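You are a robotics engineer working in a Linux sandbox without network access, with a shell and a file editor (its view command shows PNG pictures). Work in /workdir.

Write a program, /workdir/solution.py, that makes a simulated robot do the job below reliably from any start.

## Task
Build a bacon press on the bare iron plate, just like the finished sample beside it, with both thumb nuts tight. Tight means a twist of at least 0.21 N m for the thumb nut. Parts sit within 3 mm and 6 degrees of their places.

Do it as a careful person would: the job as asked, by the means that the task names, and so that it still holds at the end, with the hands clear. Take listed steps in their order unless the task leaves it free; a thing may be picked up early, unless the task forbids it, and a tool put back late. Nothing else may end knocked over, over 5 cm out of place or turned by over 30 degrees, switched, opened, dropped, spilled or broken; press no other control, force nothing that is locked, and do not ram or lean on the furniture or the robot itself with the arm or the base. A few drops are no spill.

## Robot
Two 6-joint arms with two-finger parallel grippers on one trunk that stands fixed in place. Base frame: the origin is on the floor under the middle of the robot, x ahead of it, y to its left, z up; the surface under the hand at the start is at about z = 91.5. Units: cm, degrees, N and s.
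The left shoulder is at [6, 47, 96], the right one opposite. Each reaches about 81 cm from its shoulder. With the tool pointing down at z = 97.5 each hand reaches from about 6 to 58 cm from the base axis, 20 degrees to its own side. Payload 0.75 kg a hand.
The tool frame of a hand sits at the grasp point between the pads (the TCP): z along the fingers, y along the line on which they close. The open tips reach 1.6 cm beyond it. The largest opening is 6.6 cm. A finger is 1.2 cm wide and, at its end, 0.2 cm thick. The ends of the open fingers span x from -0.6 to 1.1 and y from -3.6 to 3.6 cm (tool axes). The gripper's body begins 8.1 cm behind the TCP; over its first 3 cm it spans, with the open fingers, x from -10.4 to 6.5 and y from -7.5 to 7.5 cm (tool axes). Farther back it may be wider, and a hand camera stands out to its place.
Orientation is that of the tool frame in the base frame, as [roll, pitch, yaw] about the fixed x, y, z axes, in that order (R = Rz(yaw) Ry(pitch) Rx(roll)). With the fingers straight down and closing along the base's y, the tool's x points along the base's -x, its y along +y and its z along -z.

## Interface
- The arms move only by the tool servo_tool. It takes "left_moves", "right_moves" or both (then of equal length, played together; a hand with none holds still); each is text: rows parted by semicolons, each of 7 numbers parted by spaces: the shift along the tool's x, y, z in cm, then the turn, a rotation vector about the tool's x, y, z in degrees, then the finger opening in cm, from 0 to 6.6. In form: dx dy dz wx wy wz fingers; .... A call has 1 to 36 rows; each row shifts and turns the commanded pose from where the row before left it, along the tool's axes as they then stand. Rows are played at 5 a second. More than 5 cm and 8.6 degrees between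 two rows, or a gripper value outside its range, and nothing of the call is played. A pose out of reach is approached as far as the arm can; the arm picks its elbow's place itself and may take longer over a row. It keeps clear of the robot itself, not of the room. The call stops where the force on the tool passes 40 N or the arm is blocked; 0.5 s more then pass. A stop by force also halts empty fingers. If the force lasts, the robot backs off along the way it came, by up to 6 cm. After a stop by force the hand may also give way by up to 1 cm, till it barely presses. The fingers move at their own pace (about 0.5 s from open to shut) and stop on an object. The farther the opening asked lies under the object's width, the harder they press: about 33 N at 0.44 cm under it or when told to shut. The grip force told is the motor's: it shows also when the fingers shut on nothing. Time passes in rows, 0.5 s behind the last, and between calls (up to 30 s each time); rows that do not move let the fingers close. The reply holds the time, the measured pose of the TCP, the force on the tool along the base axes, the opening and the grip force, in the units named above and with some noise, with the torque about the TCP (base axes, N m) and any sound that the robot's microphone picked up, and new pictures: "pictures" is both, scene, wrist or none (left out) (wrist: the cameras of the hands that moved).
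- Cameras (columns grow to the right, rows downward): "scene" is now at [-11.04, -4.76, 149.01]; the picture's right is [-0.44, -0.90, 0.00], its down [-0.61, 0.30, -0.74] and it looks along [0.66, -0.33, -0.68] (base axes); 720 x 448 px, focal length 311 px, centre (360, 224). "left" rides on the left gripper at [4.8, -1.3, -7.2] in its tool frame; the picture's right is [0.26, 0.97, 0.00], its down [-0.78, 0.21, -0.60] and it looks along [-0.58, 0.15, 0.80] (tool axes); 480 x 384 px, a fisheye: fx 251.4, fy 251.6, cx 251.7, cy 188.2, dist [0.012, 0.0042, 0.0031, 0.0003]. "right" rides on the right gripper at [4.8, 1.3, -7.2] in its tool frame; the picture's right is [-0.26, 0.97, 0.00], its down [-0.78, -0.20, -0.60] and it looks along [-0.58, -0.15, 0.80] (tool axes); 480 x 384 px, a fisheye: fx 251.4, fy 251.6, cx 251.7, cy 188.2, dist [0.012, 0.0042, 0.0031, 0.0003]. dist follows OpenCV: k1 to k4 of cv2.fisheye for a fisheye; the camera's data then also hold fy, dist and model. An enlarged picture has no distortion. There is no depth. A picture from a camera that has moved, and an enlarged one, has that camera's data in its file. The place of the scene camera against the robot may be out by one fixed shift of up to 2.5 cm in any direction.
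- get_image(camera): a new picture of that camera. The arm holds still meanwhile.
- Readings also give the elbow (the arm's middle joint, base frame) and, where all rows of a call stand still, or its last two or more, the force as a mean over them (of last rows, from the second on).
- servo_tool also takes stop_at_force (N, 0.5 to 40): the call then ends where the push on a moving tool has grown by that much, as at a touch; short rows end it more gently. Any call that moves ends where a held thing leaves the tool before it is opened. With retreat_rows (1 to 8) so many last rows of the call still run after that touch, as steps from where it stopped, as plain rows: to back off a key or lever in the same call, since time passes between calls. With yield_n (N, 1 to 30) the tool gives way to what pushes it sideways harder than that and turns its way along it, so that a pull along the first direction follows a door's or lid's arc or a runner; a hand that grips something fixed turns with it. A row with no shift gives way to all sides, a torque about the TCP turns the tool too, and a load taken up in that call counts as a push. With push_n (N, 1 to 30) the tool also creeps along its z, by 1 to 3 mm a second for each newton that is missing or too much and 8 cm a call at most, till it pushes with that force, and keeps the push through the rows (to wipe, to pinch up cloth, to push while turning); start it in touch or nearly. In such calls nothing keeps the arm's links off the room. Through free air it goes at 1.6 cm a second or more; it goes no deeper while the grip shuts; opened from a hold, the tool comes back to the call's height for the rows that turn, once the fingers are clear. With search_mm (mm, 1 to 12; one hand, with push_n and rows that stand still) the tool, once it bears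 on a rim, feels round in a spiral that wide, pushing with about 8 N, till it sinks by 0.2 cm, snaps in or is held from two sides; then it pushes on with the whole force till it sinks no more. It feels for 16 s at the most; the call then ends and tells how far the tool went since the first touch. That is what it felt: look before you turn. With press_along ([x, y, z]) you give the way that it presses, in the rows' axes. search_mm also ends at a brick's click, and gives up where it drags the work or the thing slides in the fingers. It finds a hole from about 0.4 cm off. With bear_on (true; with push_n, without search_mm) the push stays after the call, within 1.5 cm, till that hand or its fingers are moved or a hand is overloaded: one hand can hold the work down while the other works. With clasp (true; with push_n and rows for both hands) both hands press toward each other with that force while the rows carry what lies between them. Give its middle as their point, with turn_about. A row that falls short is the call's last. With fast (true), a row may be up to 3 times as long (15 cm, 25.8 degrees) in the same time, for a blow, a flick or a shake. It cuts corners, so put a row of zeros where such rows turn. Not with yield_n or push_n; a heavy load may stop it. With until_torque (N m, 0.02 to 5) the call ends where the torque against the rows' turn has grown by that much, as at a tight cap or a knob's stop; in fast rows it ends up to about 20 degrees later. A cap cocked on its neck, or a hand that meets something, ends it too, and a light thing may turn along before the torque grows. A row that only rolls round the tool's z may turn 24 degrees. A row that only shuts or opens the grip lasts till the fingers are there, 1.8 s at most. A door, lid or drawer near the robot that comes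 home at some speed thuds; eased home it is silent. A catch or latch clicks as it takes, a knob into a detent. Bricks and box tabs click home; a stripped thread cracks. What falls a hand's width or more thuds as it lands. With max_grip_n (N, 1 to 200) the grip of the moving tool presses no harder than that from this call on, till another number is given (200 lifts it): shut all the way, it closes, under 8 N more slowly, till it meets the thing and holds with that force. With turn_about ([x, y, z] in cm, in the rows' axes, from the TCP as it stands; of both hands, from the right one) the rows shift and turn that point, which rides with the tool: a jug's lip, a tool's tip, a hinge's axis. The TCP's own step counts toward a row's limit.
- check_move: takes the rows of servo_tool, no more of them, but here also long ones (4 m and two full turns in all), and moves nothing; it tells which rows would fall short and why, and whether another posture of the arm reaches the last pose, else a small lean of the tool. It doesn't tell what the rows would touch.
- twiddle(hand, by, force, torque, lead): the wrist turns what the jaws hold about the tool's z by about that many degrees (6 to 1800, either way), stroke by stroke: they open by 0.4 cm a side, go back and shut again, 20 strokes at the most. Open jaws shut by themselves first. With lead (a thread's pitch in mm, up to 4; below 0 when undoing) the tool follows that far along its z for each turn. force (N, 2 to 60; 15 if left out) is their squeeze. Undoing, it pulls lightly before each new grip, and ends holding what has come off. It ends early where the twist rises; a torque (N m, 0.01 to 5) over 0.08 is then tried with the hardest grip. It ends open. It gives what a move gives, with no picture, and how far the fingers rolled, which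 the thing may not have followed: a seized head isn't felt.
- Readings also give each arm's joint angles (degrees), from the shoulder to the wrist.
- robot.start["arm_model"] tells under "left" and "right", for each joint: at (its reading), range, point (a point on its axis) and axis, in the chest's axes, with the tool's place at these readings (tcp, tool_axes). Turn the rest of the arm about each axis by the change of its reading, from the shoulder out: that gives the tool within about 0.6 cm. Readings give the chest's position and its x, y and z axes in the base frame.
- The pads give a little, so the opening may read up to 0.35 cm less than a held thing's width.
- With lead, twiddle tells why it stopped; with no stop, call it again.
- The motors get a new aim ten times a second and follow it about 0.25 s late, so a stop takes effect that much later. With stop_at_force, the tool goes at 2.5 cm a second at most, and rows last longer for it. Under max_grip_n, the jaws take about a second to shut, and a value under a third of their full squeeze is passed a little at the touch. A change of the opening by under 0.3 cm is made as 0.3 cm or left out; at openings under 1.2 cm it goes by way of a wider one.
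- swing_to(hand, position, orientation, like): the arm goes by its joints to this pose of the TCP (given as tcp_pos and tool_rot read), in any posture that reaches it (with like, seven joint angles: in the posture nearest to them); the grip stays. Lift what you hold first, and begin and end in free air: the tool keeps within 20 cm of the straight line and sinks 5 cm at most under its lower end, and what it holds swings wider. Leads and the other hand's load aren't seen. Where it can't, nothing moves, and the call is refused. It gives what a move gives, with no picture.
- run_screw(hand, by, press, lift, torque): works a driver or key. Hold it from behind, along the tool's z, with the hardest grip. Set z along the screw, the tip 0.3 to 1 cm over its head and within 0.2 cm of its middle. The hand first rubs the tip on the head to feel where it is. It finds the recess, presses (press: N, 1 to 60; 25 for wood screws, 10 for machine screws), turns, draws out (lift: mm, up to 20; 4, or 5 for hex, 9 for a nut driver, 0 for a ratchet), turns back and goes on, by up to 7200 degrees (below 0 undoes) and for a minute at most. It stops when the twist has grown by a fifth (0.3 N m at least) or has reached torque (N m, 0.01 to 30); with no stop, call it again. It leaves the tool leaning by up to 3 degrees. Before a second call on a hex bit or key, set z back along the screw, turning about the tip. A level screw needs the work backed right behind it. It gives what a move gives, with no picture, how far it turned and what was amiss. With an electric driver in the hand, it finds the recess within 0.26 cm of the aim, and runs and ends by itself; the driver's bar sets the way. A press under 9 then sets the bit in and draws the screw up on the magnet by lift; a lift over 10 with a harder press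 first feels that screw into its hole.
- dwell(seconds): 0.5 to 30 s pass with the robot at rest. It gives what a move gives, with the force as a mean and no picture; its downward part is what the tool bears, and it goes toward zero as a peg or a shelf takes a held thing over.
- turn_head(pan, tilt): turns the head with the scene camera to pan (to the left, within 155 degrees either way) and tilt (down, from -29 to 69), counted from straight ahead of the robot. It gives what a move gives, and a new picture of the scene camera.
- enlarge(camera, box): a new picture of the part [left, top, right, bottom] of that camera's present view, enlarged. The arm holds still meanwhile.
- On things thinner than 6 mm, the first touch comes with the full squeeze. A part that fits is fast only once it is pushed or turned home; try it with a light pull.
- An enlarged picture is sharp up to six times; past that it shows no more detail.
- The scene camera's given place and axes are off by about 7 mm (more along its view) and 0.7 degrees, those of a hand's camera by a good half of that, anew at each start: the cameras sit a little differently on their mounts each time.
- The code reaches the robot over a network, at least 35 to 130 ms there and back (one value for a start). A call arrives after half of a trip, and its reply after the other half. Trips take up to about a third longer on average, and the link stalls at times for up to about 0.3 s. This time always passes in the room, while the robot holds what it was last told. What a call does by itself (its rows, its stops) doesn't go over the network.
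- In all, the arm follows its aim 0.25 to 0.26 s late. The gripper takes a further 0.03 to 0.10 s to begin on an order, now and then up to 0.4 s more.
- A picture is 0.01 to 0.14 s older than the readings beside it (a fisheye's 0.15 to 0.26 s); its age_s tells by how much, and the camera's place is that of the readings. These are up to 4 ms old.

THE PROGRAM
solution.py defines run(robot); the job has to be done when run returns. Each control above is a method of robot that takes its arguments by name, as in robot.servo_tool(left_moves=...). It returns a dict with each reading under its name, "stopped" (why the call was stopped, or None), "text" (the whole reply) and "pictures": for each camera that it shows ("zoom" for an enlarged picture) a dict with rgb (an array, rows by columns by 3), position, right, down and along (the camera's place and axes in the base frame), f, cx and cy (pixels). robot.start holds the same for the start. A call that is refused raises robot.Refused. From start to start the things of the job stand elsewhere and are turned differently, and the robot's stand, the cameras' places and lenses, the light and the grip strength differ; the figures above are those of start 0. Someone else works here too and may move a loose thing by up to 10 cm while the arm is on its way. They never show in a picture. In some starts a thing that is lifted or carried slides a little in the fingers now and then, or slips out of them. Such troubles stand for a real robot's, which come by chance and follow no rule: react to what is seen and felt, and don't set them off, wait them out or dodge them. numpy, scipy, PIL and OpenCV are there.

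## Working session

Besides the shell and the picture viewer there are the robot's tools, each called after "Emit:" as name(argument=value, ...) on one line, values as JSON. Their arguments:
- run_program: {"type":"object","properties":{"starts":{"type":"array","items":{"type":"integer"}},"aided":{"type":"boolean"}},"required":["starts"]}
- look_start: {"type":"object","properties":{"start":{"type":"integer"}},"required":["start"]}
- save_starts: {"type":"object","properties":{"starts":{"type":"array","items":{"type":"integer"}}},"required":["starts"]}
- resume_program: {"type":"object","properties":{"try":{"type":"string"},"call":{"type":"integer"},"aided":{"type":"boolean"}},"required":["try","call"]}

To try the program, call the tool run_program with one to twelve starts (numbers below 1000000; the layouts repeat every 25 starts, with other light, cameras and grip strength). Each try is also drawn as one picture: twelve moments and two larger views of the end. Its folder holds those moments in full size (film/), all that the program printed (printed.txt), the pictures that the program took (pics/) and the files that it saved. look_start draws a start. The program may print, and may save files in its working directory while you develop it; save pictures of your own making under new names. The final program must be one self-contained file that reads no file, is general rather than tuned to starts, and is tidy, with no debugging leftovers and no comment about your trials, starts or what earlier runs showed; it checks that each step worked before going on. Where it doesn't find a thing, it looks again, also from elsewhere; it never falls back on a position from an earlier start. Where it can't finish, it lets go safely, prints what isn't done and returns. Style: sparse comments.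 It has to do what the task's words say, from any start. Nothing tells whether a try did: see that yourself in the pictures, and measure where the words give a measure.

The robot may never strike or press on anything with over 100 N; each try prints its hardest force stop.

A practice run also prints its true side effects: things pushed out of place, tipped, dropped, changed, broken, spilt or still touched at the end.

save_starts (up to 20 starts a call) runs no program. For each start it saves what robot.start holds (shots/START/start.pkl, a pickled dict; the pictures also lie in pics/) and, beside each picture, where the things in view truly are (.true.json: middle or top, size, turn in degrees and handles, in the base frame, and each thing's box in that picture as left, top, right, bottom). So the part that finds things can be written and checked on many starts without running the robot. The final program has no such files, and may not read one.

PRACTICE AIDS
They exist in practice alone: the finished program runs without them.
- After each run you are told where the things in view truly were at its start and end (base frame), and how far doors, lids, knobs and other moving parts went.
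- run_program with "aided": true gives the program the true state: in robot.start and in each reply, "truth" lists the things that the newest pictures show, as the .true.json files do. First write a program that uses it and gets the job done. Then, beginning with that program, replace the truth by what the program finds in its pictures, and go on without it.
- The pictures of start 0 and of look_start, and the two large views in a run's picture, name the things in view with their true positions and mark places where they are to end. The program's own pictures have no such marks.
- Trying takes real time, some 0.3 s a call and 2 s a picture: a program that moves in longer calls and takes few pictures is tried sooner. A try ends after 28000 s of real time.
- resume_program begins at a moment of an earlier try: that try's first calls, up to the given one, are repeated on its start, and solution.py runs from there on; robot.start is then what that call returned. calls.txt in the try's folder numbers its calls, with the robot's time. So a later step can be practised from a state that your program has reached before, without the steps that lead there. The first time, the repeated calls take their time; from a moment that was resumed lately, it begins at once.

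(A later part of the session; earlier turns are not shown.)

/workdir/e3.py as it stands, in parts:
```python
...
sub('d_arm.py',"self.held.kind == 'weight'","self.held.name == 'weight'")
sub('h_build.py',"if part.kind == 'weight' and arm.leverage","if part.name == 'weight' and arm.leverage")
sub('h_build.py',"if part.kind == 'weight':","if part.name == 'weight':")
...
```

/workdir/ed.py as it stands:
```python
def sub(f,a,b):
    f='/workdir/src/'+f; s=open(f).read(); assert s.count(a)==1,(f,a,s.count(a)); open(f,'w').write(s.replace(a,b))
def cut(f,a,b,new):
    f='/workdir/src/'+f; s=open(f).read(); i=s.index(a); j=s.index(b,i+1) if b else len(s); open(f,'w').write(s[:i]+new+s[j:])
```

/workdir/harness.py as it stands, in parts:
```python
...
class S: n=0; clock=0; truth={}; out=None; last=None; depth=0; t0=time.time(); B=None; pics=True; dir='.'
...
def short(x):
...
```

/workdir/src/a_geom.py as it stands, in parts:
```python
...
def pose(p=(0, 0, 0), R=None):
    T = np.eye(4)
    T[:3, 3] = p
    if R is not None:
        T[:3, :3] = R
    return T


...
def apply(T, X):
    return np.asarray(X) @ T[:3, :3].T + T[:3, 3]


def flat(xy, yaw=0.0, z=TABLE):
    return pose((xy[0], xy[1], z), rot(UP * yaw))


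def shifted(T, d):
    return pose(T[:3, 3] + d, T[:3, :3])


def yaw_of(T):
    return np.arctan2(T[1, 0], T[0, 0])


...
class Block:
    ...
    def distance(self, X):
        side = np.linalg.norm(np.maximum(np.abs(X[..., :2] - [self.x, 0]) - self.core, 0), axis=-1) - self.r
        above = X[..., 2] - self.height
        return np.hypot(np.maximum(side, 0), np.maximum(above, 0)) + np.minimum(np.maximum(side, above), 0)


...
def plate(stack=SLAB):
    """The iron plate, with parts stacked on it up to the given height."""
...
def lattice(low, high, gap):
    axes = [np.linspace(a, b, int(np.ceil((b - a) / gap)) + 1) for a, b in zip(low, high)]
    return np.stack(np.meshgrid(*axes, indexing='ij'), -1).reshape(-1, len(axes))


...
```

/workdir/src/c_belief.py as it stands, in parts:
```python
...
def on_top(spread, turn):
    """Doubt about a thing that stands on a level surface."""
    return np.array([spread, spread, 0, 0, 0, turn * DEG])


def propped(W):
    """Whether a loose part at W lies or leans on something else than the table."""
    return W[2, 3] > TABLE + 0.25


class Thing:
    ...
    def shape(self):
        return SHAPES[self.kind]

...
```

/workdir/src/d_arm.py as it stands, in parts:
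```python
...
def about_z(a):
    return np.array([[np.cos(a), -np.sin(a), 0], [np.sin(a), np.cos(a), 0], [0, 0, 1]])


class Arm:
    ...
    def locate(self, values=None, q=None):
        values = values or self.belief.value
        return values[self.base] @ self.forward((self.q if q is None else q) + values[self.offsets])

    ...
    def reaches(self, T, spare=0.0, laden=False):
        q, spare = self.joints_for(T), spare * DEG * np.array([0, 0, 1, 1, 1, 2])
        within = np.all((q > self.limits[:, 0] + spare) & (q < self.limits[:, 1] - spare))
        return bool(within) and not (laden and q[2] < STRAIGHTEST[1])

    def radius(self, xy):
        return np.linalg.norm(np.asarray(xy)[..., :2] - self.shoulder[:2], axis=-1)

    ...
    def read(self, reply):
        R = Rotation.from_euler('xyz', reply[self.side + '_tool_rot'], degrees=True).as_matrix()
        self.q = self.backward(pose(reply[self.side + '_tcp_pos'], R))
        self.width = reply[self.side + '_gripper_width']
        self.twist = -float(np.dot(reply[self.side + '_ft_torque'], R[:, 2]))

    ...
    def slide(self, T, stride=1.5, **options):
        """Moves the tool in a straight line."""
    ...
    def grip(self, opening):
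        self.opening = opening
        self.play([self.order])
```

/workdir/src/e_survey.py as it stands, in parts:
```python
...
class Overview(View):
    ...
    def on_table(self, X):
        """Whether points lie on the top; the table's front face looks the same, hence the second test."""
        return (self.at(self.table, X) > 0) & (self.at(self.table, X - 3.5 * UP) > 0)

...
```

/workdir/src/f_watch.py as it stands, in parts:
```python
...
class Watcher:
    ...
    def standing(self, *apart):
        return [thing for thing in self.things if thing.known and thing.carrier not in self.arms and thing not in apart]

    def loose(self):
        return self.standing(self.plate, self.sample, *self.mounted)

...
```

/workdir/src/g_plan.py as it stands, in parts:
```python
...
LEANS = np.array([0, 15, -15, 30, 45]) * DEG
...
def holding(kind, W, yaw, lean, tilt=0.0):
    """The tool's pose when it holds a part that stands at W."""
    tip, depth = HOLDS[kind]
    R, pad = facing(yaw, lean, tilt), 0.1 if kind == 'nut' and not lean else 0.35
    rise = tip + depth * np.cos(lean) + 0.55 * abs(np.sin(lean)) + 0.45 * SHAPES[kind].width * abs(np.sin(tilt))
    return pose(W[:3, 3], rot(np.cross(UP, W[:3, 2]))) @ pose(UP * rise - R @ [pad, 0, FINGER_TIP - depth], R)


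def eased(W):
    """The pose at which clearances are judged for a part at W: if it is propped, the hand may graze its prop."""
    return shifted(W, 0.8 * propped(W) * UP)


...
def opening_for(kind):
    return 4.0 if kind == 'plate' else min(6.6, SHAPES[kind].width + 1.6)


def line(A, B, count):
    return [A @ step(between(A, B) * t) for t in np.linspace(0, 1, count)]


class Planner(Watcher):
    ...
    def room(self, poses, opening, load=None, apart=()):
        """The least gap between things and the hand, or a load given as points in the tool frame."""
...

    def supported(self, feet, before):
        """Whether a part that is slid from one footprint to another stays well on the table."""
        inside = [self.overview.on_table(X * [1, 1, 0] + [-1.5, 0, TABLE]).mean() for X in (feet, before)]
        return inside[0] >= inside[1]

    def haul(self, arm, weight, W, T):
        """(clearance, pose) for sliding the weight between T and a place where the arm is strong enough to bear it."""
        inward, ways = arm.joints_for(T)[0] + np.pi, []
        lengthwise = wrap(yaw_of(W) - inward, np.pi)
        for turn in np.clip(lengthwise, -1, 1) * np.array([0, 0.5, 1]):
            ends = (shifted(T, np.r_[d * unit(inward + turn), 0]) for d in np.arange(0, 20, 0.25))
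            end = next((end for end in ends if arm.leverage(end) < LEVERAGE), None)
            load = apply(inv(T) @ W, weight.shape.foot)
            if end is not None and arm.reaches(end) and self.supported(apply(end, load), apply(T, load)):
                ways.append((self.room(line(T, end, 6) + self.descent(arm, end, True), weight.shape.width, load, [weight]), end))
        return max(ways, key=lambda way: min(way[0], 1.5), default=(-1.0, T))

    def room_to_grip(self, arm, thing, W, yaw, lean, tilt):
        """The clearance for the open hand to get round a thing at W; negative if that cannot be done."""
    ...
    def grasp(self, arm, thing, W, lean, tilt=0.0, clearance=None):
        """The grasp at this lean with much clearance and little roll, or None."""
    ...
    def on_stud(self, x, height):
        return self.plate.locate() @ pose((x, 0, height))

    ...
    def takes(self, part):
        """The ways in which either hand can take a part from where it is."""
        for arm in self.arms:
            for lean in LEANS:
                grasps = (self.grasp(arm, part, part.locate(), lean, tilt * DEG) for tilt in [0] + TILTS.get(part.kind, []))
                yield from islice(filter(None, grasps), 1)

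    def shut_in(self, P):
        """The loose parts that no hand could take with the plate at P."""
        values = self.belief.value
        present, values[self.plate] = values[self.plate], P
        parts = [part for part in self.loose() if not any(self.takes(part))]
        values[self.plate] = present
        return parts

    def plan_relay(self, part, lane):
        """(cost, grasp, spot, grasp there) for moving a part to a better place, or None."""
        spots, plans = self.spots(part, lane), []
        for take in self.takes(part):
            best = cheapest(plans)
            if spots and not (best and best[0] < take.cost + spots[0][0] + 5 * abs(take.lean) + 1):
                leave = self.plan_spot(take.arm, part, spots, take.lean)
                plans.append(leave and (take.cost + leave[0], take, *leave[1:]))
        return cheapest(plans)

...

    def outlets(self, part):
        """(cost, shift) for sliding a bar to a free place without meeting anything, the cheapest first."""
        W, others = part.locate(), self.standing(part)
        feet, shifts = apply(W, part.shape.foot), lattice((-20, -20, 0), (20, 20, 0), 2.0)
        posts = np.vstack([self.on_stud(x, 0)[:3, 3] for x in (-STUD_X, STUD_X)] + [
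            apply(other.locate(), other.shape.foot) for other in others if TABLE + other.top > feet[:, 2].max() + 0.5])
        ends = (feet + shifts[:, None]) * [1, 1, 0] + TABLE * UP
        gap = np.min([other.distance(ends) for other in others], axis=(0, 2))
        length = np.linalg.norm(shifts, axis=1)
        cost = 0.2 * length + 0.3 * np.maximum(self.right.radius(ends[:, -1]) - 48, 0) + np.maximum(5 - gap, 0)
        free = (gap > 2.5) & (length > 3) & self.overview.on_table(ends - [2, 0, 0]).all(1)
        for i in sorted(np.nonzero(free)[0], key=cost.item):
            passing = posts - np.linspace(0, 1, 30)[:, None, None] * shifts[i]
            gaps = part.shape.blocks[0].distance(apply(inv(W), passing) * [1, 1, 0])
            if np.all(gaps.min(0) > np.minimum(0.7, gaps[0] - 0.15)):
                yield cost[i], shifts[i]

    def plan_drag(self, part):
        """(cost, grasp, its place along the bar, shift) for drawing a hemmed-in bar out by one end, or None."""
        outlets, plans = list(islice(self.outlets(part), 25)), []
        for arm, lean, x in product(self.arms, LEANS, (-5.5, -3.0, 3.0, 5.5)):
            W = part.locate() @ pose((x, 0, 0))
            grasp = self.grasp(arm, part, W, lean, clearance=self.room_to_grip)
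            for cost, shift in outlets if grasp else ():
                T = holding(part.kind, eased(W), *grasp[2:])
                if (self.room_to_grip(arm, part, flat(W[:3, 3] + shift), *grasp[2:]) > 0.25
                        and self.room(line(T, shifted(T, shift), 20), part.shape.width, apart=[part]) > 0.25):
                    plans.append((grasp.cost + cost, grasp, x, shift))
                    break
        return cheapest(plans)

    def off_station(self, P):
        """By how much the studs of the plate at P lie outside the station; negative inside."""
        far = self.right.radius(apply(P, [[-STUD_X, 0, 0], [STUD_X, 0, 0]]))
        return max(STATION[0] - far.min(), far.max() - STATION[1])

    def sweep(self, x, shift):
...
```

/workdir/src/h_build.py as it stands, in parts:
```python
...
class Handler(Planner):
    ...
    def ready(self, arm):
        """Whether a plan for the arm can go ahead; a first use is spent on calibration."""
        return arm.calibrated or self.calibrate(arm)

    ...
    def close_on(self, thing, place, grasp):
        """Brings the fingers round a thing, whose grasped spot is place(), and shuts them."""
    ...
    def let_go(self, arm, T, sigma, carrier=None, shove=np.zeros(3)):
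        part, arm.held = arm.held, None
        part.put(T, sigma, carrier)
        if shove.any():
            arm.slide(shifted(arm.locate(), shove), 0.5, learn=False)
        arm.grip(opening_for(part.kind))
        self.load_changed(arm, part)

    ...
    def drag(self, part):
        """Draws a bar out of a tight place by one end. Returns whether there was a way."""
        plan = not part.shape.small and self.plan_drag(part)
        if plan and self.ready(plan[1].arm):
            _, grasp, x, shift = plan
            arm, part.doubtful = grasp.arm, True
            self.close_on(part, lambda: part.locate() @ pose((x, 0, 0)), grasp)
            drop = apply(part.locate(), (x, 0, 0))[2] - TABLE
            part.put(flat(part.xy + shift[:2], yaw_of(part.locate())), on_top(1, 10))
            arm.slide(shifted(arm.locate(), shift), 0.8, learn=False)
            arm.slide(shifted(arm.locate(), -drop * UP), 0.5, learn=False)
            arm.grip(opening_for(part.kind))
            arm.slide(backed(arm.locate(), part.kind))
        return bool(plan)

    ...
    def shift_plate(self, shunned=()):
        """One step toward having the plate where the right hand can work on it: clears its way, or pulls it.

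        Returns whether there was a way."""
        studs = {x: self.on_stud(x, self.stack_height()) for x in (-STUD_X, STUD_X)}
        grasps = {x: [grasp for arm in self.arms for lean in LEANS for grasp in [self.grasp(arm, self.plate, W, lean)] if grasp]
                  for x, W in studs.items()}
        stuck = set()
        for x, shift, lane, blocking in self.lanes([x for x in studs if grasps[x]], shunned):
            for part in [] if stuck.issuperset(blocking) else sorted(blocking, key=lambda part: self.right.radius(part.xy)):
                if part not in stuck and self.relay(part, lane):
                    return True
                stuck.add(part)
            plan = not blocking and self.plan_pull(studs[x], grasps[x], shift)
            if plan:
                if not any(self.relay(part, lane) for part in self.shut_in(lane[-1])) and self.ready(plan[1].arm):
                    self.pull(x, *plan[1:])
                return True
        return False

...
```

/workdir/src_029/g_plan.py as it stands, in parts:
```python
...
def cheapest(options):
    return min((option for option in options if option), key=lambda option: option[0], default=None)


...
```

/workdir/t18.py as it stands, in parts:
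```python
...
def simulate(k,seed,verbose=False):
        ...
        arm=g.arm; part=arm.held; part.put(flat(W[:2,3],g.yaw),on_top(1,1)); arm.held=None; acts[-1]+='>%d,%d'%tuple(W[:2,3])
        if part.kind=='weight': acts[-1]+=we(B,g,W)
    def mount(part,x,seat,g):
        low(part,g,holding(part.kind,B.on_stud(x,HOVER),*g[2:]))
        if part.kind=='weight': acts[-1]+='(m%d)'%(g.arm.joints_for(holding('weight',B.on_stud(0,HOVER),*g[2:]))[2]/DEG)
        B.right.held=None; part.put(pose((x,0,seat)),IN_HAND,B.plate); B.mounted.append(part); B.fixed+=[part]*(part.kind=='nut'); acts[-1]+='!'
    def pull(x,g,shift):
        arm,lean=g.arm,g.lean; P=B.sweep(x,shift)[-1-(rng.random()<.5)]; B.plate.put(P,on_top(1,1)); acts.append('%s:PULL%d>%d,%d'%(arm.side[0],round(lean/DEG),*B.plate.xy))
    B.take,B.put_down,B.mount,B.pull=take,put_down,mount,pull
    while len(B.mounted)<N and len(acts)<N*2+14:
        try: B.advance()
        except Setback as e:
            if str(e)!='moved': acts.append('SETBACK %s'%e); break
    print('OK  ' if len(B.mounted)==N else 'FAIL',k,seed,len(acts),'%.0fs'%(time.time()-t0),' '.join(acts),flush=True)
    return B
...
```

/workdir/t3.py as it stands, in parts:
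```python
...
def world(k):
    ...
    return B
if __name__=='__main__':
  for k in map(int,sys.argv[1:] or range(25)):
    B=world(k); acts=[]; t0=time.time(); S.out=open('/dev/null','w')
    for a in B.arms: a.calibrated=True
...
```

```bash
cd /workdir; cat mc0.txt mc1.txt | cut -c1-220; tail -5 mc1.txt | cut -c1-200; diff <(sed -n '/def haul/,/def room_to/p' src_029/g_plan.py) <(sed -n '/def haul/,/def room_to/p' src/g_plan.py)
```

```text
OK   0 0 5 9s r:sp0>44,-44 r:gr0>48,-52 r:PULL0>43,-25 r:we45(e56,d8)>44,-62(e131,d0) r:we0(e96,d0)(m70)!
OK   1 0 4 10s r:gr0>54,-44 r:PULL15>43,-24 r:we45(e56,d11)>54,-56(e110,d0) r:we0(e72,d0)(m71)!
OK   2 0 10 10s r:sp0>48,-50 r:nu0>42,-54 r:fe0>54,-54 r:fe0>48,-58 r:gr30>52,-64 r:PULL30>48,-14 r:PULL0>44,-29 l:we45(e93,d0)>50,-4(e43,d16) r:we30(e51,d6)>56,-40(e94,d0) r:we0(e66,d0)(m74)!
OK   3 0 7 13s r:fe0>46,-42 r:sp0>54,-42 r:gr0>42,-48 r:PULL15>43,-18 r:PULL15>40,-23 r:we45t(e58,d10)>52,-30(e113,d0) r:we0(e71,d0)(m75)!
OK   4 0 6 15s r:fe0>46,-42 r:nu0>42,-48 r:gr0>54,-44 r:PULL30>45,-24 l:we30(e92,d0)>42,-4(e54,d8) r:we-15(e63,d2)(m62)!
OK   5 0 7 20s r:sp0>42,-40 r:gr0>54,-38 r:nu15>42,-48 r:PULL15>39,-19 l:we15(e84,d0)>38,2(e65,d1) r:we15(e51,d5)>54,-50(e86,d0) r:we0(e75,d0)(m71)!
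OK   6 0 5 14s r:gr0>48,-46 r:PULL15>46,-26 r:PULL0>46,-28 l:we45(e89,d0)>42,-8(e59,d10) r:we0(e55,d2)(m67)!
OK   7 0 9 18s r:fe0>42,-40 r:sp0>50,-36 r:gr0>54,-42 r:nu0>42,-48 r:PULL30>44,-12 r:PULL0>39,-22 l:we15(e92,d0)>42,0(e46,d7) r:we15(e46,d6)>54,-52(e89,d0) r:we0(e74,d0)(m74)!
OK   8 0 6 10s r:fe0>46,-48 r:sp0>54,-46 r:nu0>50,-54 r:PULL15>46,-28 l:we45(e88,d0)>48,-6(e44,d16) r:we-15(e49,d5)(m57)!
OK   9 0 6 15s r:sp0>42,-56 r:gr0>52,-60 r:PULL15>50,-25 r:PULL0>50,-39 l:we45(e80,d0)>46,-8(e45,d15) r:we-15(e62,d2)(m61)!
OK   10 0 6 12s r:fe0>44,-38 r:nu0>50,-34 r:PULL0>40,-21 l:we15t(e65,d1)>42,0(e46,d7) r:we15(e46,d6)>54,-46(e82,d0) r:we0(e75,d0)(m73)!
OK   11 0 4 10s r:nu0>46,-46 r:PULL0>40,-21 r:we45t(e48,d11)>50,-54(e120,d0) r:we0(e86,d0)(m71)!
OK   12 0 7 16s r:sp0>42,-48 r:gr0>54,-48 r:fe0>44,-56 r:PULL30>47,-15 r:PULL0>47,-31 l:we30(e97,d0)>42,-6(e45,d10) r:we0(e50,d3)(m69)!
OK   13 0 9 8s r:fe0>42,-42 r:nu0>48,-46 r:gr0>42,-52 r:fe0>52,-40 r:nu0>54,-50 r:sp0>54,-58 r:PULL15>41,-24 r:we45(e64,d8)>46,-66(e123,d0) r:we0(e86,d0)(m75)!
OK   14 0 6 16s r:sp0>42,-44 r:gr0>54,-42 r:PULL15>45,-24 l:we30(e94,d0)>44,-4(e46,d8) r:we15(e55,d4)>44,-54(e114,d0) r:we0(e101,d0)(m66)!
OK   15 0 4 7s r:PULL15>45,-24 l:we30(e76,d0)>44,-4(e47,d10) r:we15(e55,d4)>42,-48(e119,d0) r:we0(e107,d0)(m64)!
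OK   16 0 13 35s r:gr0>42,-40 r:fe30>54,-38 l:PULL45>49,-11 r:PULL15>42,-27 l:we0(e80,d0)>34,10(e80,d0) l:we30(e104,d0)>46,-4(e52,d8) l:we30(e52,d8)>34,10(e104,d0) l:fe15>32,-6 r:sp30>52,-46 r:nu0>42,-48 l:sh30>40,-8 r:w
OK   17 0 9 19s r:fe0>50,-32 r:fe0>44,-36 r:sp0>54,-38 r:gr0t>44,-44 r:PULL30>40,-13 r:PULL0>38,-20 l:we15(e94,d0)>40,2(e53,d7) r:we15(e49,d5)>54,-52(e89,d0) r:we0(e74,d0)(m73)!
OK   18 0 6 11s r:fe0>44,-52 r:sp0>52,-52 r:PULL15>49,-26 r:PULL0>48,-32 l:we45t(e77,d0)>44,-6(e71,d6) r:we-15(e54,d6)(m61)!
OK   19 0 7 11s r:fe0>48,-50 r:fe0>42,-54 r:gr15>54,-54 r:PULL30>51,-22 r:PULL30>44,-35 l:we45(e79,d0)>48,-6(e44,d16) r:we-15(e49,d8)(m63)!
OK   20 0 5 9s r:sp0>42,-50 r:nu0>54,-34 r:PULL15>38,-24 l:we45(e103,d0)>48,-10(e45,d12) r:we-15(e51,d6)(m74)!
OK   21 0 4 5s r:gr0>50,-50 r:PULL15>49,-32 r:we45(e61,d10)>40,-60(e140,d0) r:we0(e107,d0)(m63)!
OK   22 0 6 6s r:nu0>52,-40 r:sp0>42,-48 r:fe0>50,-48 r:gr0>54,-54 r:PULL15>38,-21 r:we-15(e47,d5)(m69)!
FAIL 23 0 16 33s r:fe0>42,-44 r:gr0>54,-46 r:sp0>42,-52 r:sp15>54,-54 r:PULL15>46,-24 r:PULL0>43,-30 l:we0(e71,d0)>44,20(e80,d0) l:we0(e80,d0)>44,16(e72,d0) l:we0(e72,d0)>44,20(e80,d0) l:sh0>34,6 l:we0(e80,d0)>38,20(e93,
OK   24 0 6 13s r:sp0>52,-36 r:nu0>42,-46 r:PULL15>40,-23 l:we30(e91,d0)>42,-2(e61,d6) r:we15(e54,d4)>54,-46(e87,d0) r:we0(e75,d0)(m74)!
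OK   0 1 6 12s r:sp0>42,-44 MOVED:gr>50,-26 r:nu0>46,-38 r:PULL0>40,-21 r:we30t(e47,d8)>54,-52(e102,d0) r:we0(e74,d0)(m72)!
OK   1 1 5 9s r:gr0>54,-40 r:PULL15>43,-23 MOVED:we>42,0 r:we15(e47,d5)>50,-54(e100,d0) r:we0(e85,d0)(m68)!
OK   2 1 11 18s r:sp0>48,-50 r:nu0>42,-54 r:fe0>54,-54 r:fe15>48,-58 r:gr30>52,-64 r:PULL30>48,-12 r:PULL0>43,-29 MOVED:we>52,16 l:we45(e86,d0)>50,-2(e50,d14) r:we30(e44,d8)>56,-38(e85,d0) r:we0(e65,d0)(m75)!
OK   3 1 7 13s r:fe0>48,-46 r:sp0>42,-50 r:gr0>54,-50 r:PULL15>47,-23 r:PULL0>42,-29 r:we45t(e59,d10)>40,-60(e139,d0) r:we0(e107,d0)(m79)!
OK   4 1 7 16s r:fe0>46,-42 MOVED:nu>40,-27 r:nu0>54,-42 r:gr0>42,-48 r:PULL30>45,-24 l:we30(e91,d0)>42,-4(e54,d8) r:we-15(e63,d2)(m63)!
OK   5 1 7 19s MOVED:fe>36,-29 r:gr0>52,-42 r:sp0>52,-50 r:PULL15>44,-19 r:PULL0>44,-25 l:we30(e66,d0)>44,-4(e46,d10) r:we-15(e57,d3)(m61)!
OK   6 1 6 15s MOVED:gr>48,-33 r:gr0>54,-48 r:PULL15>47,-25 r:PULL0>47,-31 l:we45(e88,d0)>44,-10(e44,d14) r:we0(e55,d2)(m67)!
OK   7 1 9 15s r:fe0>42,-40 r:sp0>50,-36 r:gr0>54,-42 MOVED:nu>43,-9 r:nu0>42,-48 r:PULL30>45,-15 r:PULL0>41,-25 l:we30(e101,d0)>44,-4(e46,d8) r:we-15(e57,d3)(m58)!
OK   8 1 9 12s MOVED:fe>43,-31 r:fe0>44,-52 r:sp0>52,-52 r:nu0>48,-58 r:PULL15>49,-28 r:PULL0>46,-30 l:we45(e81,d2)>50,-4(e43,d16) r:we30(e51,d7)>50,-66(e104,d0) r:we0(e75,d0)(m71)!
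OK   9 1 8 21s r:fe0>50,-42 r:nu0>44,-46 r:gr0>54,-48 r:PULL15>43,-22 MOVED:we>52,9 l:we30(e57,d5)>48,6(e46,d10) r:we45(e61,d9)>44,-58(e131,d0) r:we0(e99,d0)(m66)!
OK   10 1 7 13s r:fe0>52,-34 r:nu0>52,-42 r:PULL0>40,-22 l:we15t(e65,d1)>42,0(e46,d7) MOVED:we>47,2 r:we30t(e43,d8)>52,-52(e107,d0) r:we0(e81,d0)(m74)!
OK   11 1 6 18s r:nu0>46,-46 r:PULL0>40,-21 l:we15(e72,d0)>42,0(e46,d7) MOVED:we>43,6 r:we30t(e46,d8)>42,-54(e130,d0) r:we0(e106,d0)(m71)!
OK   12 1 7 17s r:sp0>42,-48 MOVED:gr>34,-19 r:fe0>50,-48 r:PULL30>47,-14 r:PULL15>45,-27 l:we30(e101,d0)>44,-6(e49,d8) r:we-15(e54,d3)(m63)!
OK   13 1 10 9s MOVED:fe>41,-29 r:fe0>42,-42 r:nu0>48,-46 r:gr0>54,-52 r:fe0>52,-40 r:nu0>42,-50 r:sp15>42,-58 r:PULL15>41,-24 r:we45(e58,d9)>50,-64(e109,d0) r:we0(e78,d0)(m74)!
OK   0 2 6 11s MOVED:sp>35,-32 r:sp0>42,-46 r:gr0>52,-52 r:PULL0>43,-25 r:we30t(e44,d8)>42,-60(e128,d0) r:we0(e102,d0)(m71)!
OK   1 2 4 11s r:gr0>54,-44 r:PULL0>44,-27 r:we45(e52,d12)>44,-58(e75,d0) r:we0(e99,d0)(m71)!
OK   0 2 6 11s MOVED:sp>35,-32 r:sp0>42,-46 r:gr0>52,-52 r:PULL0>43,-25 r:we30t(e44,d8)>42,-60(e128,d0) r:we0(e102,d0)(m71)!
OK   1 2 4 11s r:gr0>54,-44 r:PULL0>44,-27 r:we45(e52,d12)>44,-58(e75,d0) r:we0(e99,d0)(m71)!
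8,9c8,9
<             if end is not None and arm.reaches(end):
<                 load = apply(inv(T) @ W, weight.shape.foot)
---
>             load = apply(inv(T) @ W, weight.shape.foot)
>             if end is not None and arm.reaches(end) and self.supported(apply(end, load), apply(T, load)):
13c13
<     def room_to_hold(self, arm, thing, W, yaw, lean, tilt):
---
>     def room_to_grip(self, arm, thing, W, yaw, lean, tilt):
```

```bash
cd /workdir; grep -nE "put_down|take |let_go|Setback|DROP|IDENT|plan_relay" runs/030_start11/dev.txt | cut -c1-220 | head -40
```

```text
32:  20  27.6  plan_relay nut[ 39.3 -24.3] -> (2.52,(0.71,right,-1.76,0.00,0.00),T[ 46.  -46.   91.5],(0.00,right,0.03,0.00,0.00)) 0.4s
33:  20  27.6  take nut[ 39.3 -24.3] (0.71,right,-1.76,0.00,0.00)
44:  30  44.2  put_down T[ 46.  -46.   91.5] (0.00,right,0.03,0.00,0.00) False
49:  34  52.1   let_go right T[ 46.  -46.   91.5] [0.4  0.4  0.   0.   0.   0.05]
71:  56  80.1 plan_relay weight[43.4 10.3] -> (19.34,(2.84,left,-1.53,0.52,0.00),T[38.  -2.  91.5],(4.48,left,0.00,0.52,-0.00)) 2.2s
93:  70 106.0 plan_relay weight[44.2 10. ] -> (19.66,(2.85,left,-1.54,0.52,0.00),T[38.  -4.  91.5],(5.31,left,-0.00,0.52,-0.00)) 2.3s
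94:  70 106.0 take weight[44.2 10. ] (2.85,left,-1.54,0.52,0.00)
103:  78 121.0 put_down T[38.  -4.  91.5] (5.31,left,-0.00,0.52,-0.00) False
108:  83 136.9  let_go left T[38.  -4.  91.5] [0.4  0.4  0.   0.   0.   0.05]
112:  84 138.9 PRINT Setback: the left arm stopped (stopped in row 5 (left hand): the held thing left the tool; the commanded pose is now the measured one).
120:  91 150.1 take weight[38. -4.] (1.22,right,0.00,0.00,0.00)
124:  94 156.9 PRINT Setback: the weight is not where it was.
```

```bash
cd /workdir; sed -n 94,125p runs/030_start11/dev.txt | cut -c1-220; grep -h "^ *[0-9]* *[0-9.]* *survey" runs/030_start11/dev.txt | head -1 | cut -c1-300
```

```text
  70 106.0 take weight[44.2 10. ] (2.85,left,-1.54,0.52,0.00)
  71 115.0  go l 22 [44.24 12.02 96.71] miss [0.14 0.03 0.18] [ 0.2  0.  -0.3 -0.1  0.2  0.5] F [ 2. -1.  5.] w 6.6
  72 115.0  see weight OK 0.77 0.90 sd [0.38 0.43 0.26] d [ 0.11  0.3  -0.12] [-0.1  0.   0.1] true [43.7 10.1 92.1] err [ 0.19 -0.02 -0.  ] yaw -0.2 tilt 0/0.0
  73 116.5  go l 2 [43.95 10.89 94.48] miss [0.09 0.1  0.11] [ 0.   0.  -0.4  0.5  0.4 -0.6] F [3. 1. 5.] w 6.6
  74 116.5  see weight OK 0.77 0.92 sd [0.12 0.07 0.11] d [0.   0.02 0.02] [-0.2  0.  -0. ] true [43.7 10.1 92.1] err [ 0.13 -0.01 -0.  ] yaw -0.3 tilt 0/0.0
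  75 118.1  go l 3 [43.89 10.39 93.57] miss [ 0.07  0.03 -0.02] [-0.   0.1 -0.2  0.4  0.1 -0.5] F [0. 2. 5.] w 6.6
  76 119.6  grip 0.0 w 5.19 21.6 moved [ 0.01 -0.03 -0.02]
  77 121.0  go l 3 [44.1 10.4 96.1] miss [ 0.2   0.04 -0.44] [-0.1  0.8 -0.7  0.9  0.4  0.1] F [  2.   0. -14.] w 5.19
  78 121.0  see weight OK 0.81 0.77 sd [0.19 0.16 0.35] d [-0.03 -0.06  0.02] [-0.6  0.3 -0.3] true [44.1 10.2 94.7] err [-0.03 -0.04 -0.01] yaw -0.7 tilt 1/1.0
  78 121.0 put_down T[38.  -4.  91.5] (5.31,left,-0.00,0.52,-0.00) False
  80 134.4  go l 30 [25.61 -2.16 95.34] miss [-0.25  0.1  -1.16] [-0.   0.6  1.  -0.5 -0.7  0.2] F [-2. 12. -5.] w 5.18
  81 134.4  see weight OK 0.78 0.77 sd [0.12 0.09 0.31] d [-0.05  0.03 -0.87] [ 1.3 -0.5  0.3] true [26.  -2.1 92.9] err [-0.14 -0.02  0.13] yaw -1.1 tilt 2/1.4
  82 135.7  go l 1 [25.82 -2.22 94.6 ] miss [ 0.02  0.08 -0.28] [ 0.2  0.2 -0.  -0.6  0.1  0.1] F [-1.  6. -2.] w 5.18
  83 136.9  go l 2 [25.78 -2.37 94.38] miss [-0.01 -0.08  0.15] [-0.1 -0.1 -0.1  0.1 -0.  -0.2] F [-0. -2.  2.] w 5.18
  83 136.9  let_go left T[38.  -4.  91.5] [0.4  0.4  0.   0.   0.   0.05]
  84 138.9   STOPPED stopped in row 5 (left hand): the held thing left the tool; the commanded pose is now the measured one
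  84 138.9   SOUND heard thud
  84 138.9   go l 24 [27.99 -2.68 94.56] miss [-9.66  1.47  0.18] [ -9.3 -12.   21.2   2.   -3.7 -12.7] F [ 1. -1.  0.] w 0.0
  84 138.9 PRINT Setback: the left arm stopped (stopped in row 5 (left hand): the held thing left the tool; the commanded pose is now the measured one).
  84 138.9 recover
  85 139.8  grip 1.6 w 1.59 0.0 moved [-0.04  0.   -0.02]
  86 142.4  go l 9 [ 27.72  -2.36 108.02] miss [-0.24  0.32  1.32] [-0.1 -1.8  0.7 -0.3 -0.3  0. ] F [-6. 19. -8.] w 1.59
  87 150.1 go l 23 [ 29.87  47.44 118.91] miss [-0.13  0.45 -0.09] [ 2.3 -0.3  0.5 -1.7 -0.1  1.7] F [10. -1.  8.] w 1.59
  91 150.1 survey 0.8s real 277 plate[ 40.5 -21.1] sample[57.4  7.4] weight[38. -4.] spacer[ 59.9 -12.8] spacer[ 57.  -44.1] shield[35.5 10.9] ferrule[ 39.2 -42.9] ferrule[ 58.2 -35.3] grip[ 51.7 -33.2] nut[ 46.4 -46.2] 
  91 150.1   offsets [ 0.39  0.1  -0.2  -2.43  0.65 -0.41] [-0.99 -0.35  0.12  2.32 -1.38 -1.43] scene [-0.11  2.36  0.69] plate true [ 40.2 -20.9  96.9] err [ 0.3  -0.17  0.05] yaw 0.3 tilt 0/0.0
  91 150.1 plan_mount weight[38. -4.] -> (3.40,weight[38. -4.],(1.22,right,0.00,0.00,0.00),(2.17,right,1.56,0.00,-0.00)) 0.1s
  91 150.1 take weight[38. -4.] (1.22,right,0.00,0.00,0.00)
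  92 156.9  go r 21 [37.92 -3.67 96.53] miss [-0.43  0.33 -0.22] [ 0.9 -0.1  0.6 -0.9 -0.5  0.5] F [-15. -18.  -4.] w 6.58
  93 156.9  see weight FAIL 0.01 0.88 sd [0.74 0.7  0.27] d [0. 0. 0.] [0. 0. 0.] true [24.8 10.1  0.6] err [ 13.2 -14.1  91.5] yaw 60.1 tilt 180/0.0
  94 156.9  see weight FAIL 0.03 0.85 sd [1.13 1.09 0.55] d [0. 0. 0.] [0. 0. 0.] true [24.8 10.1  0.6] err [ 13.2 -14.1  91.5] yaw 60.1 tilt 180/0.0
  94 156.9 PRINT Setback: the weight is not where it was.
  94 156.9 recover
   6   4.5 survey 1.9s real 20 plate[ 42.8 -10.3] sample[57.8  8.5] weight[44.4 10.9] spacer[ 60.6 -11.7] spacer[ 58.4 -43. ] shield[36.  11.6] ferrule[ 40.7 -42.3] ferrule[ 59.4 -34.2] grip[ 52.9 -32.3] nut[ 40.6 -23.9] nut[ 33.1 -10.1]
```

```bash
cd /workdir; cat > e4.py <<'E'
from ed import *
cut('g_plan.py','    def supported(','    def haul(','')
sub('g_plan.py','''            load = apply(inv(T) @ W, weight.shape.foot)
            if end is not None and arm.reaches(end) and self.supported(apply(end, load), apply(T, load)):
''','''            if end is None or not arm.reaches(end):
                continue
            if np.allclose(end, T) or self.overview.on_table((W + end - T)[None, :3, 3] - [1.5, 0, 0]).all():
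                load = apply(inv(T) @ W, weight.shape.foot)
''')
E
python3 e4.py
python3 - <<'E'
s=open('/workdir/t18.py').read()
s=s.replace("    B.take,B.put_down,B.mount,B.pull=take,put_down,mount,pull","""    def drag(part):
        plan=not part.shape.small and B.plan_drag(part)
        if plan: part.put(shifted(part.locate(),plan[3]),on_top(1,1)); acts.append('%s:DRAG%s>%d,%d'%(plan[1].arm.side[0],part.kind[:2],*part.xy))
        return bool(plan)
    B.take,B.put_down,B.mount,B.pull,B.drag=take,put_down,mount,pull,drag""")
open('/workdir/t18.py','w').write(s)
E
export OMP_NUM_THREADS=1 OPENBLAS_NUM_THREADS=1; (N=1 timeout 560 python3 t18.py 0,1 > mc0.txt &  N=1 timeout 560 python3 t18.py 2,3 > mc1.txt; wait); cat mc0.txt mc1.txt | awk '{print $1}' | sort | uniq -c; grep -hE "FAIL|DRAG" mc0.txt mc1.txt; awk '$4>10' mc0.txt mc1.txt
```

```text
     79 OK
OK   2 2 12 11s r:sp0>48,-58 r:nu0>40,-60 r:fe0>52,-64 r:fe15>54,-56 r:gr0t>44,-68 r:PULL30>50,-15 r:PULL0>45,-32 l:we45(e88,d0)>50,-4(e43,d16) MOVED:we>53,2 r:DRAGwe>51,-3 r:we45(e60,d6)>52,-48(e120,d0) r:we0(e81,d0)(m73)!
OK   18 2 8 12s r:fe0>46,-56 r:sp0>38,-30 r:PULL15>50,-27 r:PULL15>49,-36 MOVED:we>52,6 r:DRAGwe>48,-3 r:we30(e63,d5)>52,-62(e89,d0) r:we0(e74,d0)(m66)!
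OK   2 2 12 11s r:sp0>48,-58 r:nu0>40,-60 r:fe0>52,-64 r:fe15>54,-56 r:gr0t>44,-68 r:PULL30>50,-15 r:PULL0>45,-32 l:we45(e88,d0)>50,-4(e43,d16) MOVED:we>53,2 r:DRAGwe>51,-3 r:we45(e60,d6)>52,-48(e120,d0) r:we0(e81,d0)(m73)!
OK   13 2 13 35s r:nu0>42,-42 r:gr0>54,-38 r:fe0>54,-46 r:nu0>46,-48 r:PULL30>42,-19 MOVED:we>46,13 l:we0(e59,d1)>38,16(e86,d0) l:we0(e86,d0)>34,20(e101,d0) l:we0(e101,d0)>38,16(e86,d0) l:we0(e86,d0)>34,20(e101,d0) r:sh15>42,-56 l:we0(e101,d0)>34,2(e55,d2) r:we-15(e64,d2)(m58)!
OK   2 3 11 10s r:sp0>48,-50 r:nu0>42,-54 r:fe0>54,-54 r:fe0>48,-58 r:gr0t>52,-64 r:PULL30>48,-15 r:PULL0>43,-29 l:we45(e92,d0)>50,-4(e43,d16) MOVED:we>47,2 r:we45(e59,d11)>56,-36(e92,d0) r:we0(e64,d0)(m75)!
```

```bash
cd /workdir; grep -h DROP runs/030_start*/dev.txt | cut -c1-160; cat > t30.py <<'E'
# planner on synthetic crosswise poses of a bar on the plate
from t3 import *
def case(k,off,turn,name='weight',z=SLAB):
    B=world(k); B.overview.edge+=1.6; S.out=open('/dev/null','w')
    B.plate.put(flat((43,-24),yaw_of(B.plate.locate())+K),on_top(1,1))
    for t in B.loose():
        if t.name!=name and B.plate.distance(apply(t.locate(),t.shape.foot)).min()<2.5: t.known=False
    part=next(t for t in B.things if t.name==name)
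    part.put(B.plate.locate()@pose((*off,z),about_z(turn*DEG)),on_top(1,1))
    out=list(islice(B.outlets(part),25)); gs=[]
    for arm,lean,x in product(B.arms[:1],LEANS,(-5.5,-3,3,5.5)):
        g=B.grasp(arm,part,part.locate()@pose((x,0,0)),lean,clearance=B.room_to_grip)
        if g: gs.append((round(lean/DEG),x))
    print(k,'plate yaw %d'%(yaw_of(B.plate.locate())/DEG),off,turn,'takes',len(list(B.takes(part))),'outlets',len(out),'grasps',gs,'drag',short(B.plan_drag(part)))
    return B,part
if __name__=='__main__':
  K=0
  for k in (4,6,14):
    for off,turn in (((0,0),90),((0,3),90),((1,2),70),((0,4),50),((0,3.2),0)): case(k,off,turn)
E
python3 t30.py
```

```text
  97 161.0  DROP weight [-1.65 -3.54  0.  ] -23 [([-9.0, -1.6, 1.7], 9, -17)]
 143 229.6  DROP weight [-2.3   5.44  0.  ] -30 [([-1.7, 6.7, 1.6], 11, -26)]
 186 292.6  DROP weight [ 2.02 -4.64  0.  ] 47 [([4.4, -1.8, 3.8], 90, 20)]
 180 293.9  DROP weight [-2.47  0.77  0.  ] -45 [([0.9, 3.5, 1.8], 180, -75)]
 224 363.1  DROP weight [ 0.15 -1.24  0.  ] 0 [([0.9, -7.3, 1.3], 15, 4)]
 254 404.4  DROP weight [ 0.17 -0.54  0.  ] 0 [([1.7, -8.2, 0.6], 180, 1)]
 214 352.8  DROP weight [1.66 4.8  0.  ] 22 [([2.9, 5.7, 1.8], 0, 22)]
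 166 250.4  DROP weight [ 0.1  -3.81  0.  ] 0 [([0.0, -3.5, 1.8], 0, 0)]
 209 307.2  DROP weight [-1.04 -2.8   0.  ] 0 [([-0.5, -7.2, 1.2], 166, 0)]
 290 440.9  DROP weight [-2.9   4.45  0.  ] 0 [([-3.4, 5.0, 1.6], 157, 1)]
 160 255.0  DROP weight [ 0.48 -2.12  0.  ] -21 [([2.2, -2.1, 1.8], 0, -23)]
 237 378.9  DROP weight [-1.81  0.69  0.  ] 0 [([-8.2, 19.5, -90.9], 180, 39)]
 180 307.4  DROP weight [-0.67 -4.2   0.  ] 0 [([0.0, -3.8, 1.8], 0, 0)]
 207 346.5  DROP weight [-2.52  0.57  0.  ] -29 [([-1.9, 3.0, 1.8], 180, -49)]
 140 233.2  DROP weight [ 2.43 -2.44  0.  ] -45 [([3.1, -2.2, 1.8], 0, -44)]
 152 247.7  DROP weight [-0.71 -1.18  0.  ] 13 [([2.1, -6.6, 1.2], 167, -1)]
 183 301.5  DROP weight [-0.84 -4.02  0.  ] 0 [([-0.0, -3.3, 1.8], 180, 1)]
 213 344.9  DROP weight [-2.54 -3.7   0.  ] 4 [([-2.1, -3.5, 1.8], 180, 4)]
4 plate yaw -89 (0, 0) 90 takes 0 outlets 12 grasps [(0, -5.5), (0, -3), (0, 3), (0, 5.5), (15, -5.5), (15, -3), (15, 3), (15, 5.5), (-15, -5.5), (-15, -3), (-15, 3), (30, -5.5), (30, -3), (45, -5.5), (45, -3)] drag None
4 plate yaw -89 (0, 3) 90 takes 3 outlets 25 grasps [(0, -5.5), (0, 3), (0, 5.5), (15, -5.5), (-15, -5.5), (30, -5.5), (45, -5.5)] drag None
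4 plate yaw -89 (1, 2) 70 takes 0 outlets 22 grasps [(0, 3), (0, 5.5), (15, -5.5), (15, 3), (15, 5.5), (-15, -5.5), (-15, 3), (-15, 5.5), (30, -5.5), (45, -5.5)] drag None
4 plate yaw -89 (0, 4) 50 takes 1 outlets 25 grasps [(0, -5.5), (0, -3), (0, 3), (0, 5.5), (15, -5.5), (15, 3), (15, 5.5), (-15, -5.5), (-15, 3), (-15, 5.5), (30, -5.5), (30, -3), (30, 3), (45, -5.5), (45, -3)] drag (7.20,(2.39,right,-0.68,0.00,0.00),3.00,[ 10. -16.   0.])
4 plate yaw -89 (0, 3.2) 0 takes 1 outlets 25 grasps [(0, -3), (0, 3)] drag None
6 plate yaw -89 (0, 0) 90 takes 0 outlets 0 grasps [(0, -5.5), (0, -3), (0, 3), (0, 5.5), (15, -5.5), (15, -3), (15, 3), (15, 5.5), (-15, -5.5), (-15, -3), (-15, 3), (30, -5.5), (30, -3), (45, -5.5), (45, -3)] drag None
6 plate yaw -89 (0, 3) 90 takes 3 outlets 7 grasps [(0, -5.5), (0, 3), (0, 5.5), (15, -5.5), (-15, -5.5), (30, -5.5), (45, -5.5)] drag None
6 plate yaw -89 (1, 2) 70 takes 0 outlets 6 grasps [(0, 3), (0, 5.5), (15, -5.5), (15, 3), (15, 5.5), (-15, -5.5), (-15, 3), (-15, 5.5), (30, -5.5), (45, -5.5)] drag None
6 plate yaw -89 (0, 4) 50 takes 1 outlets 25 grasps [(0, -5.5), (0, -3), (0, 3), (0, 5.5), (15, -5.5), (15, 3), (15, 5.5), (-15, -5.5), (-15, 3), (-15, 5.5), (30, -5.5), (30, -3), (30, 3), (45, -5.5), (45, -3)] drag (7.21,(2.39,right,-0.68,0.00,0.00),3.00,[ 10. -16.   0.])
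6 plate yaw -89 (0, 3.2) 0 takes 1 outlets 25 grasps [(0, -3), (0, 3)] drag None
14 plate yaw -90 (0, 0) 90 takes 0 outlets 4 grasps [(0, -5.5), (0, -3), (0, 3), (0, 5.5), (15, -5.5), (15, -3), (15, 3), (15, 5.5), (-15, -5.5), (-15, -3), (-15, 3), (30, -5.5), (30, -3), (45, -5.5), (45, -3)] drag None
14 plate yaw -90 (0, 3) 90 takes 3 outlets 13 grasps [(0, -5.5), (0, 3), (0, 5.5), (15, -5.5), (-15, -5.5), (30, -5.5), (45, -5.5)] drag None
14 plate yaw -90 (1, 2) 70 takes 0 outlets 15 grasps [(0, 3), (0, 5.5), (15, -5.5), (15, 3), (15, 5.5), (-15, -5.5), (-15, 3), (-15, 5.5), (30, -5.5), (45, -5.5)] drag None
14 plate yaw -90 (0, 4) 50 takes 1 outlets 25 grasps [(0, -5.5), (0, -3), (0, 3), (0, 5.5), (15, -5.5), (15, 3), (15, 5.5), (-15, -5.5), (-15, 3), (-15, 5.5), (30, -5.5), (30, -3), (30, 3), (45, -5.5), (45, -3)] drag (7.21,(2.39,right,-0.70,0.00,0.00),3.00,[ 10. -16.   0.])
14 plate yaw -90 (0, 3.2) 0 takes 1 outlets 25 grasps [(0, -3), (0, 3)] drag None
```

```bash
cd /workdir; cat > e5.py <<'E'
from ed import *
cut('g_plan.py','    def shut_in(','    def plan_relay(','''    def shut_in(self, parts, thing, T):
        """Those of the parts that no hand could take if the thing were at T."""
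        values = self.belief.value
        present, values[thing] = values[thing], T
        parts = [part for part in parts if not any(self.takes(part))]
        values[thing] = present
        return parts

''')
sub('h_build.py',"for part in self.shut_in(lane[-1])) and self.ready(plan[1].arm):","for part in shut_in) and self.ready(plan[1].arm):")
sub('h_build.py',"            if plan:\n                if not any(","            if plan:\n                shut_in = self.shut_in(self.loose(), self.plate, lane[-1])\n                if not any(")
cut('g_plan.py','    def outlets(','    def off_station(','''    def outlets(self, part):
        """(cost, pose) for sliding a bar to a free place, or to another one on the plate; the cheapest first."""
        W, others = part.locate(), self.standing(part)
        feet, shifts = apply(W, part.shape.foot), lattice((-20, -20, 0), (20, 20, 0), 2.0)
        posts = np.vstack([self.on_stud(x, 0)[:3, 3] for x in (-STUD_X, STUD_X)] + [
            apply(other.locate(), other.shape.foot) for other in others if TABLE + other.top > feet[:, 2].max() + 0.5])
        ends = (feet + shifts[:, None]) * [1, 1, 0] + TABLE * UP
        riding = propped(W) & (self.plate.shape.blocks[0].distance(apply(inv(self.plate.locate()), ends[:, -1])) < -0.4)
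        gap = np.where(riding, np.linalg.norm(ends[:, -1:] - posts, axis=2).min(1) - 2,
                       np.min([other.distance(ends) for other in others], axis=(0, 2)))
        length = np.linalg.norm(shifts, axis=1)
        cost = 0.2 * length + 0.3 * np.maximum(self.right.radius(ends[:, -1]) - 48, 0) + np.maximum(5 - gap, 0)
        free = (gap > 2.5) & (length > 1) & self.overview.on_table(ends[:, -1] - [3, 0, 0])
        for i in sorted(np.nonzero(free)[0], key=cost.item):
            passing = posts - np.linspace(0, 1, 30)[:, None, None] * shifts[i]
            gaps = part.shape.blocks[0].distance(apply(inv(W), passing) * [1, 1, 0])
            if np.all(gaps.min(0) > np.minimum(0.7, gaps[0] - 0.15)):
                yield cost[i], shifted(W, shifts[i]) if riding[i] else flat(ends[i, -1], yaw_of(W))

    def plan_drag(self, part):
        """(cost, grasp, its place along the bar, goal) for drawing a hemmed-in bar out by one end, or None."""
        outlets = [outlet for outlet in islice(self.outlets(part), 30) if not self.shut_in([part], part, outlet[1])]
        plans = []
        for arm, lean, x in product(self.arms, LEANS, (-5.5, -3.0, 3.0, 5.5)) if outlets else ():
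            W = part.locate() @ pose((x, 0, 0))
            grasp = self.grasp(arm, part, W, lean, clearance=self.room_to_grip)
            for cost, goal in outlets if grasp else ():
                T = holding(part.kind, eased(W), *grasp[2:])
                way = line(T, shifted(T, (goal - part.locate())[:3, 3] * [1, 1, 0]), 20)
                if (self.room_to_grip(arm, part, goal @ pose((x, 0, 0)), *grasp[2:]) > 0.25
                        and self.room(way, part.shape.width, apart=[part]) > 0.25):
                    plans.append((grasp.cost + cost, grasp, x, goal))
                    break
        return cheapest(plans)

''')
cut('h_build.py','            _, grasp, x, shift = plan','            arm.grip(opening_for(part.kind))\n            arm.slide(backed','''            _, grasp, x, goal = plan
            arm, part.doubtful = grasp.arm, True
            self.close_on(part, lambda: part.locate() @ pose((x, 0, 0)), grasp)
            shift = apply(goal - part.locate(), (x, 0, 0))
            part.put(goal, on_top(1, 10))
            for leg in (shift * [1, 1, 0], shift * UP):
                arm.slide(shifted(arm.locate(), leg), 0.6, learn=False)
''')
E
python3 e5.py; sed -i 's/part.put(shifted(part.locate(),plan\[3\]),on_top(1,1))/part.put(plan[3],on_top(1,1))/' t18.py; time python3 t30.py | sed 's/grasps.*drag/drag/'
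```

```text
4 plate yaw -89 (0, 0) 90 takes 0 outlets 16 drag (3.48,(1.84,right,0.02,0.26,0.00),-5.50,T[ 39.  -24.   92.7])
4 plate yaw -89 (0, 3) 90 takes 3 outlets 25 drag (2.72,(0.14,right,0.02,0.00,0.00),5.50,T[ 44.   -23.95  92.7 ])
4 plate yaw -89 (1, 2) 70 takes 0 outlets 24 drag (4.24,(2.30,right,-0.33,0.00,0.00),5.50,T[ 47.02 -24.96  92.7 ])
4 plate yaw -89 (0, 4) 50 takes 1 outlets 25 drag (4.17,(1.64,right,-0.68,-0.26,0.00),5.50,T[ 47.   -21.93  92.7 ])
4 plate yaw -89 (0, 3.2) 0 takes 1 outlets 25 drag None
6 plate yaw -89 (0, 0) 90 takes 0 outlets 4 drag (3.48,(1.84,right,0.02,0.26,0.00),-5.50,T[ 39.  -24.   92.7])
6 plate yaw -89 (0, 3) 90 takes 3 outlets 10 drag (2.72,(0.14,right,0.02,0.00,0.00),5.50,T[ 44.   -23.95  92.7 ])
6 plate yaw -89 (1, 2) 70 takes 0 outlets 8 drag (4.24,(2.30,right,-0.33,0.00,0.00),5.50,T[ 47.02 -24.96  92.7 ])
6 plate yaw -89 (0, 4) 50 takes 1 outlets 25 drag (4.42,(1.89,right,-0.68,-0.26,0.00),5.50,T[ 47.   -21.93  92.7 ])
6 plate yaw -89 (0, 3.2) 0 takes 1 outlets 25 drag None
14 plate yaw -90 (0, 0) 90 takes 0 outlets 8 drag (3.43,(1.84,right,-0.00,0.26,0.00),-5.50,T[ 39.  -24.   92.7])
14 plate yaw -90 (0, 3) 90 takes 3 outlets 16 drag (2.69,(0.14,right,-0.00,0.00,0.00),5.50,T[ 44.  -24.   92.7])
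14 plate yaw -90 (1, 2) 70 takes 0 outlets 17 drag (4.23,(2.31,right,-0.35,0.00,0.00),5.50,T[ 47.  -25.   92.7])
14 plate yaw -90 (0, 4) 50 takes 1 outlets 25 drag (4.19,(1.64,right,-0.70,-0.26,0.00),5.50,T[ 47.  -26.   92.7])
14 plate yaw -90 (0, 3.2) 0 takes 1 outlets 25 drag None
real	0m25.400s
user	0m24.939s
sys	0m0.134s
```

```bash
cd /workdir; export OMP_NUM_THREADS=1 OPENBLAS_NUM_THREADS=1; time python3 t29.py 030_start4:231 030_start6:164 030_start14:184 030_start10:264 030_start13:300 2>&1 | cut -c1-260
```

```text
030_start4 231  IDENT weight {'weight': '0.64/1.00', 'lying weight': '0.46/0.98'} true [ 40. -27.1 93.3] err [ 0.53 -0.13 0.45] yaw -0.3 tilt 180/0.7 
      RES weight mount False takes 0 right False drag (4.32,(1.38,right,0.73,0.26,-0.00),-5.50,T[ 42.52 -25.24  93.15]) 0.3s
030_start6 164  IDENT weight {'weight': '0.66/0.73', 'lying weight': '0.29/0.85'} true [ 47.9 -24.6 93.3] err [ 0.08 -0.32 0.36] yaw -0.8 tilt 0/2.4 
      RES weight mount False takes 0 right False drag None 1.3s
030_start14 184  IDENT weight {'weight': '0.72/0.67', 'lying weight': '0.45/0.83'} true [ 46.8 -22.3 93.3] err [ 1.45 -0.25 0.06] yaw 0.2 tilt 0/3.5 
      RES weight mount False takes 0 right False drag None 1.8s
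030_start10 264  IDENT weight {'weight': '0.73/0.89', 'lying weight': '0.44/0.97'} true [ 48.1 -20. 92.1] err [-0.41 -0.96 0. ] yaw -0.8 tilt 180/0.0 
      RES weight mount False takes 0 right False drag None 0.2s
030_start13 300  IDENT weight {'weight': '0.77/0.91', 'lying weight': '0.32/0.51'} true [ 52.5 -28.1 93.1] err [ 0.22 -0.23 -0.02] yaw -0.9 tilt 157/23.3 
      RES weight mount False takes 0 right False drag None 3.8s
real	0m40.148s
user	0m38.145s
sys	0m1.231s
```

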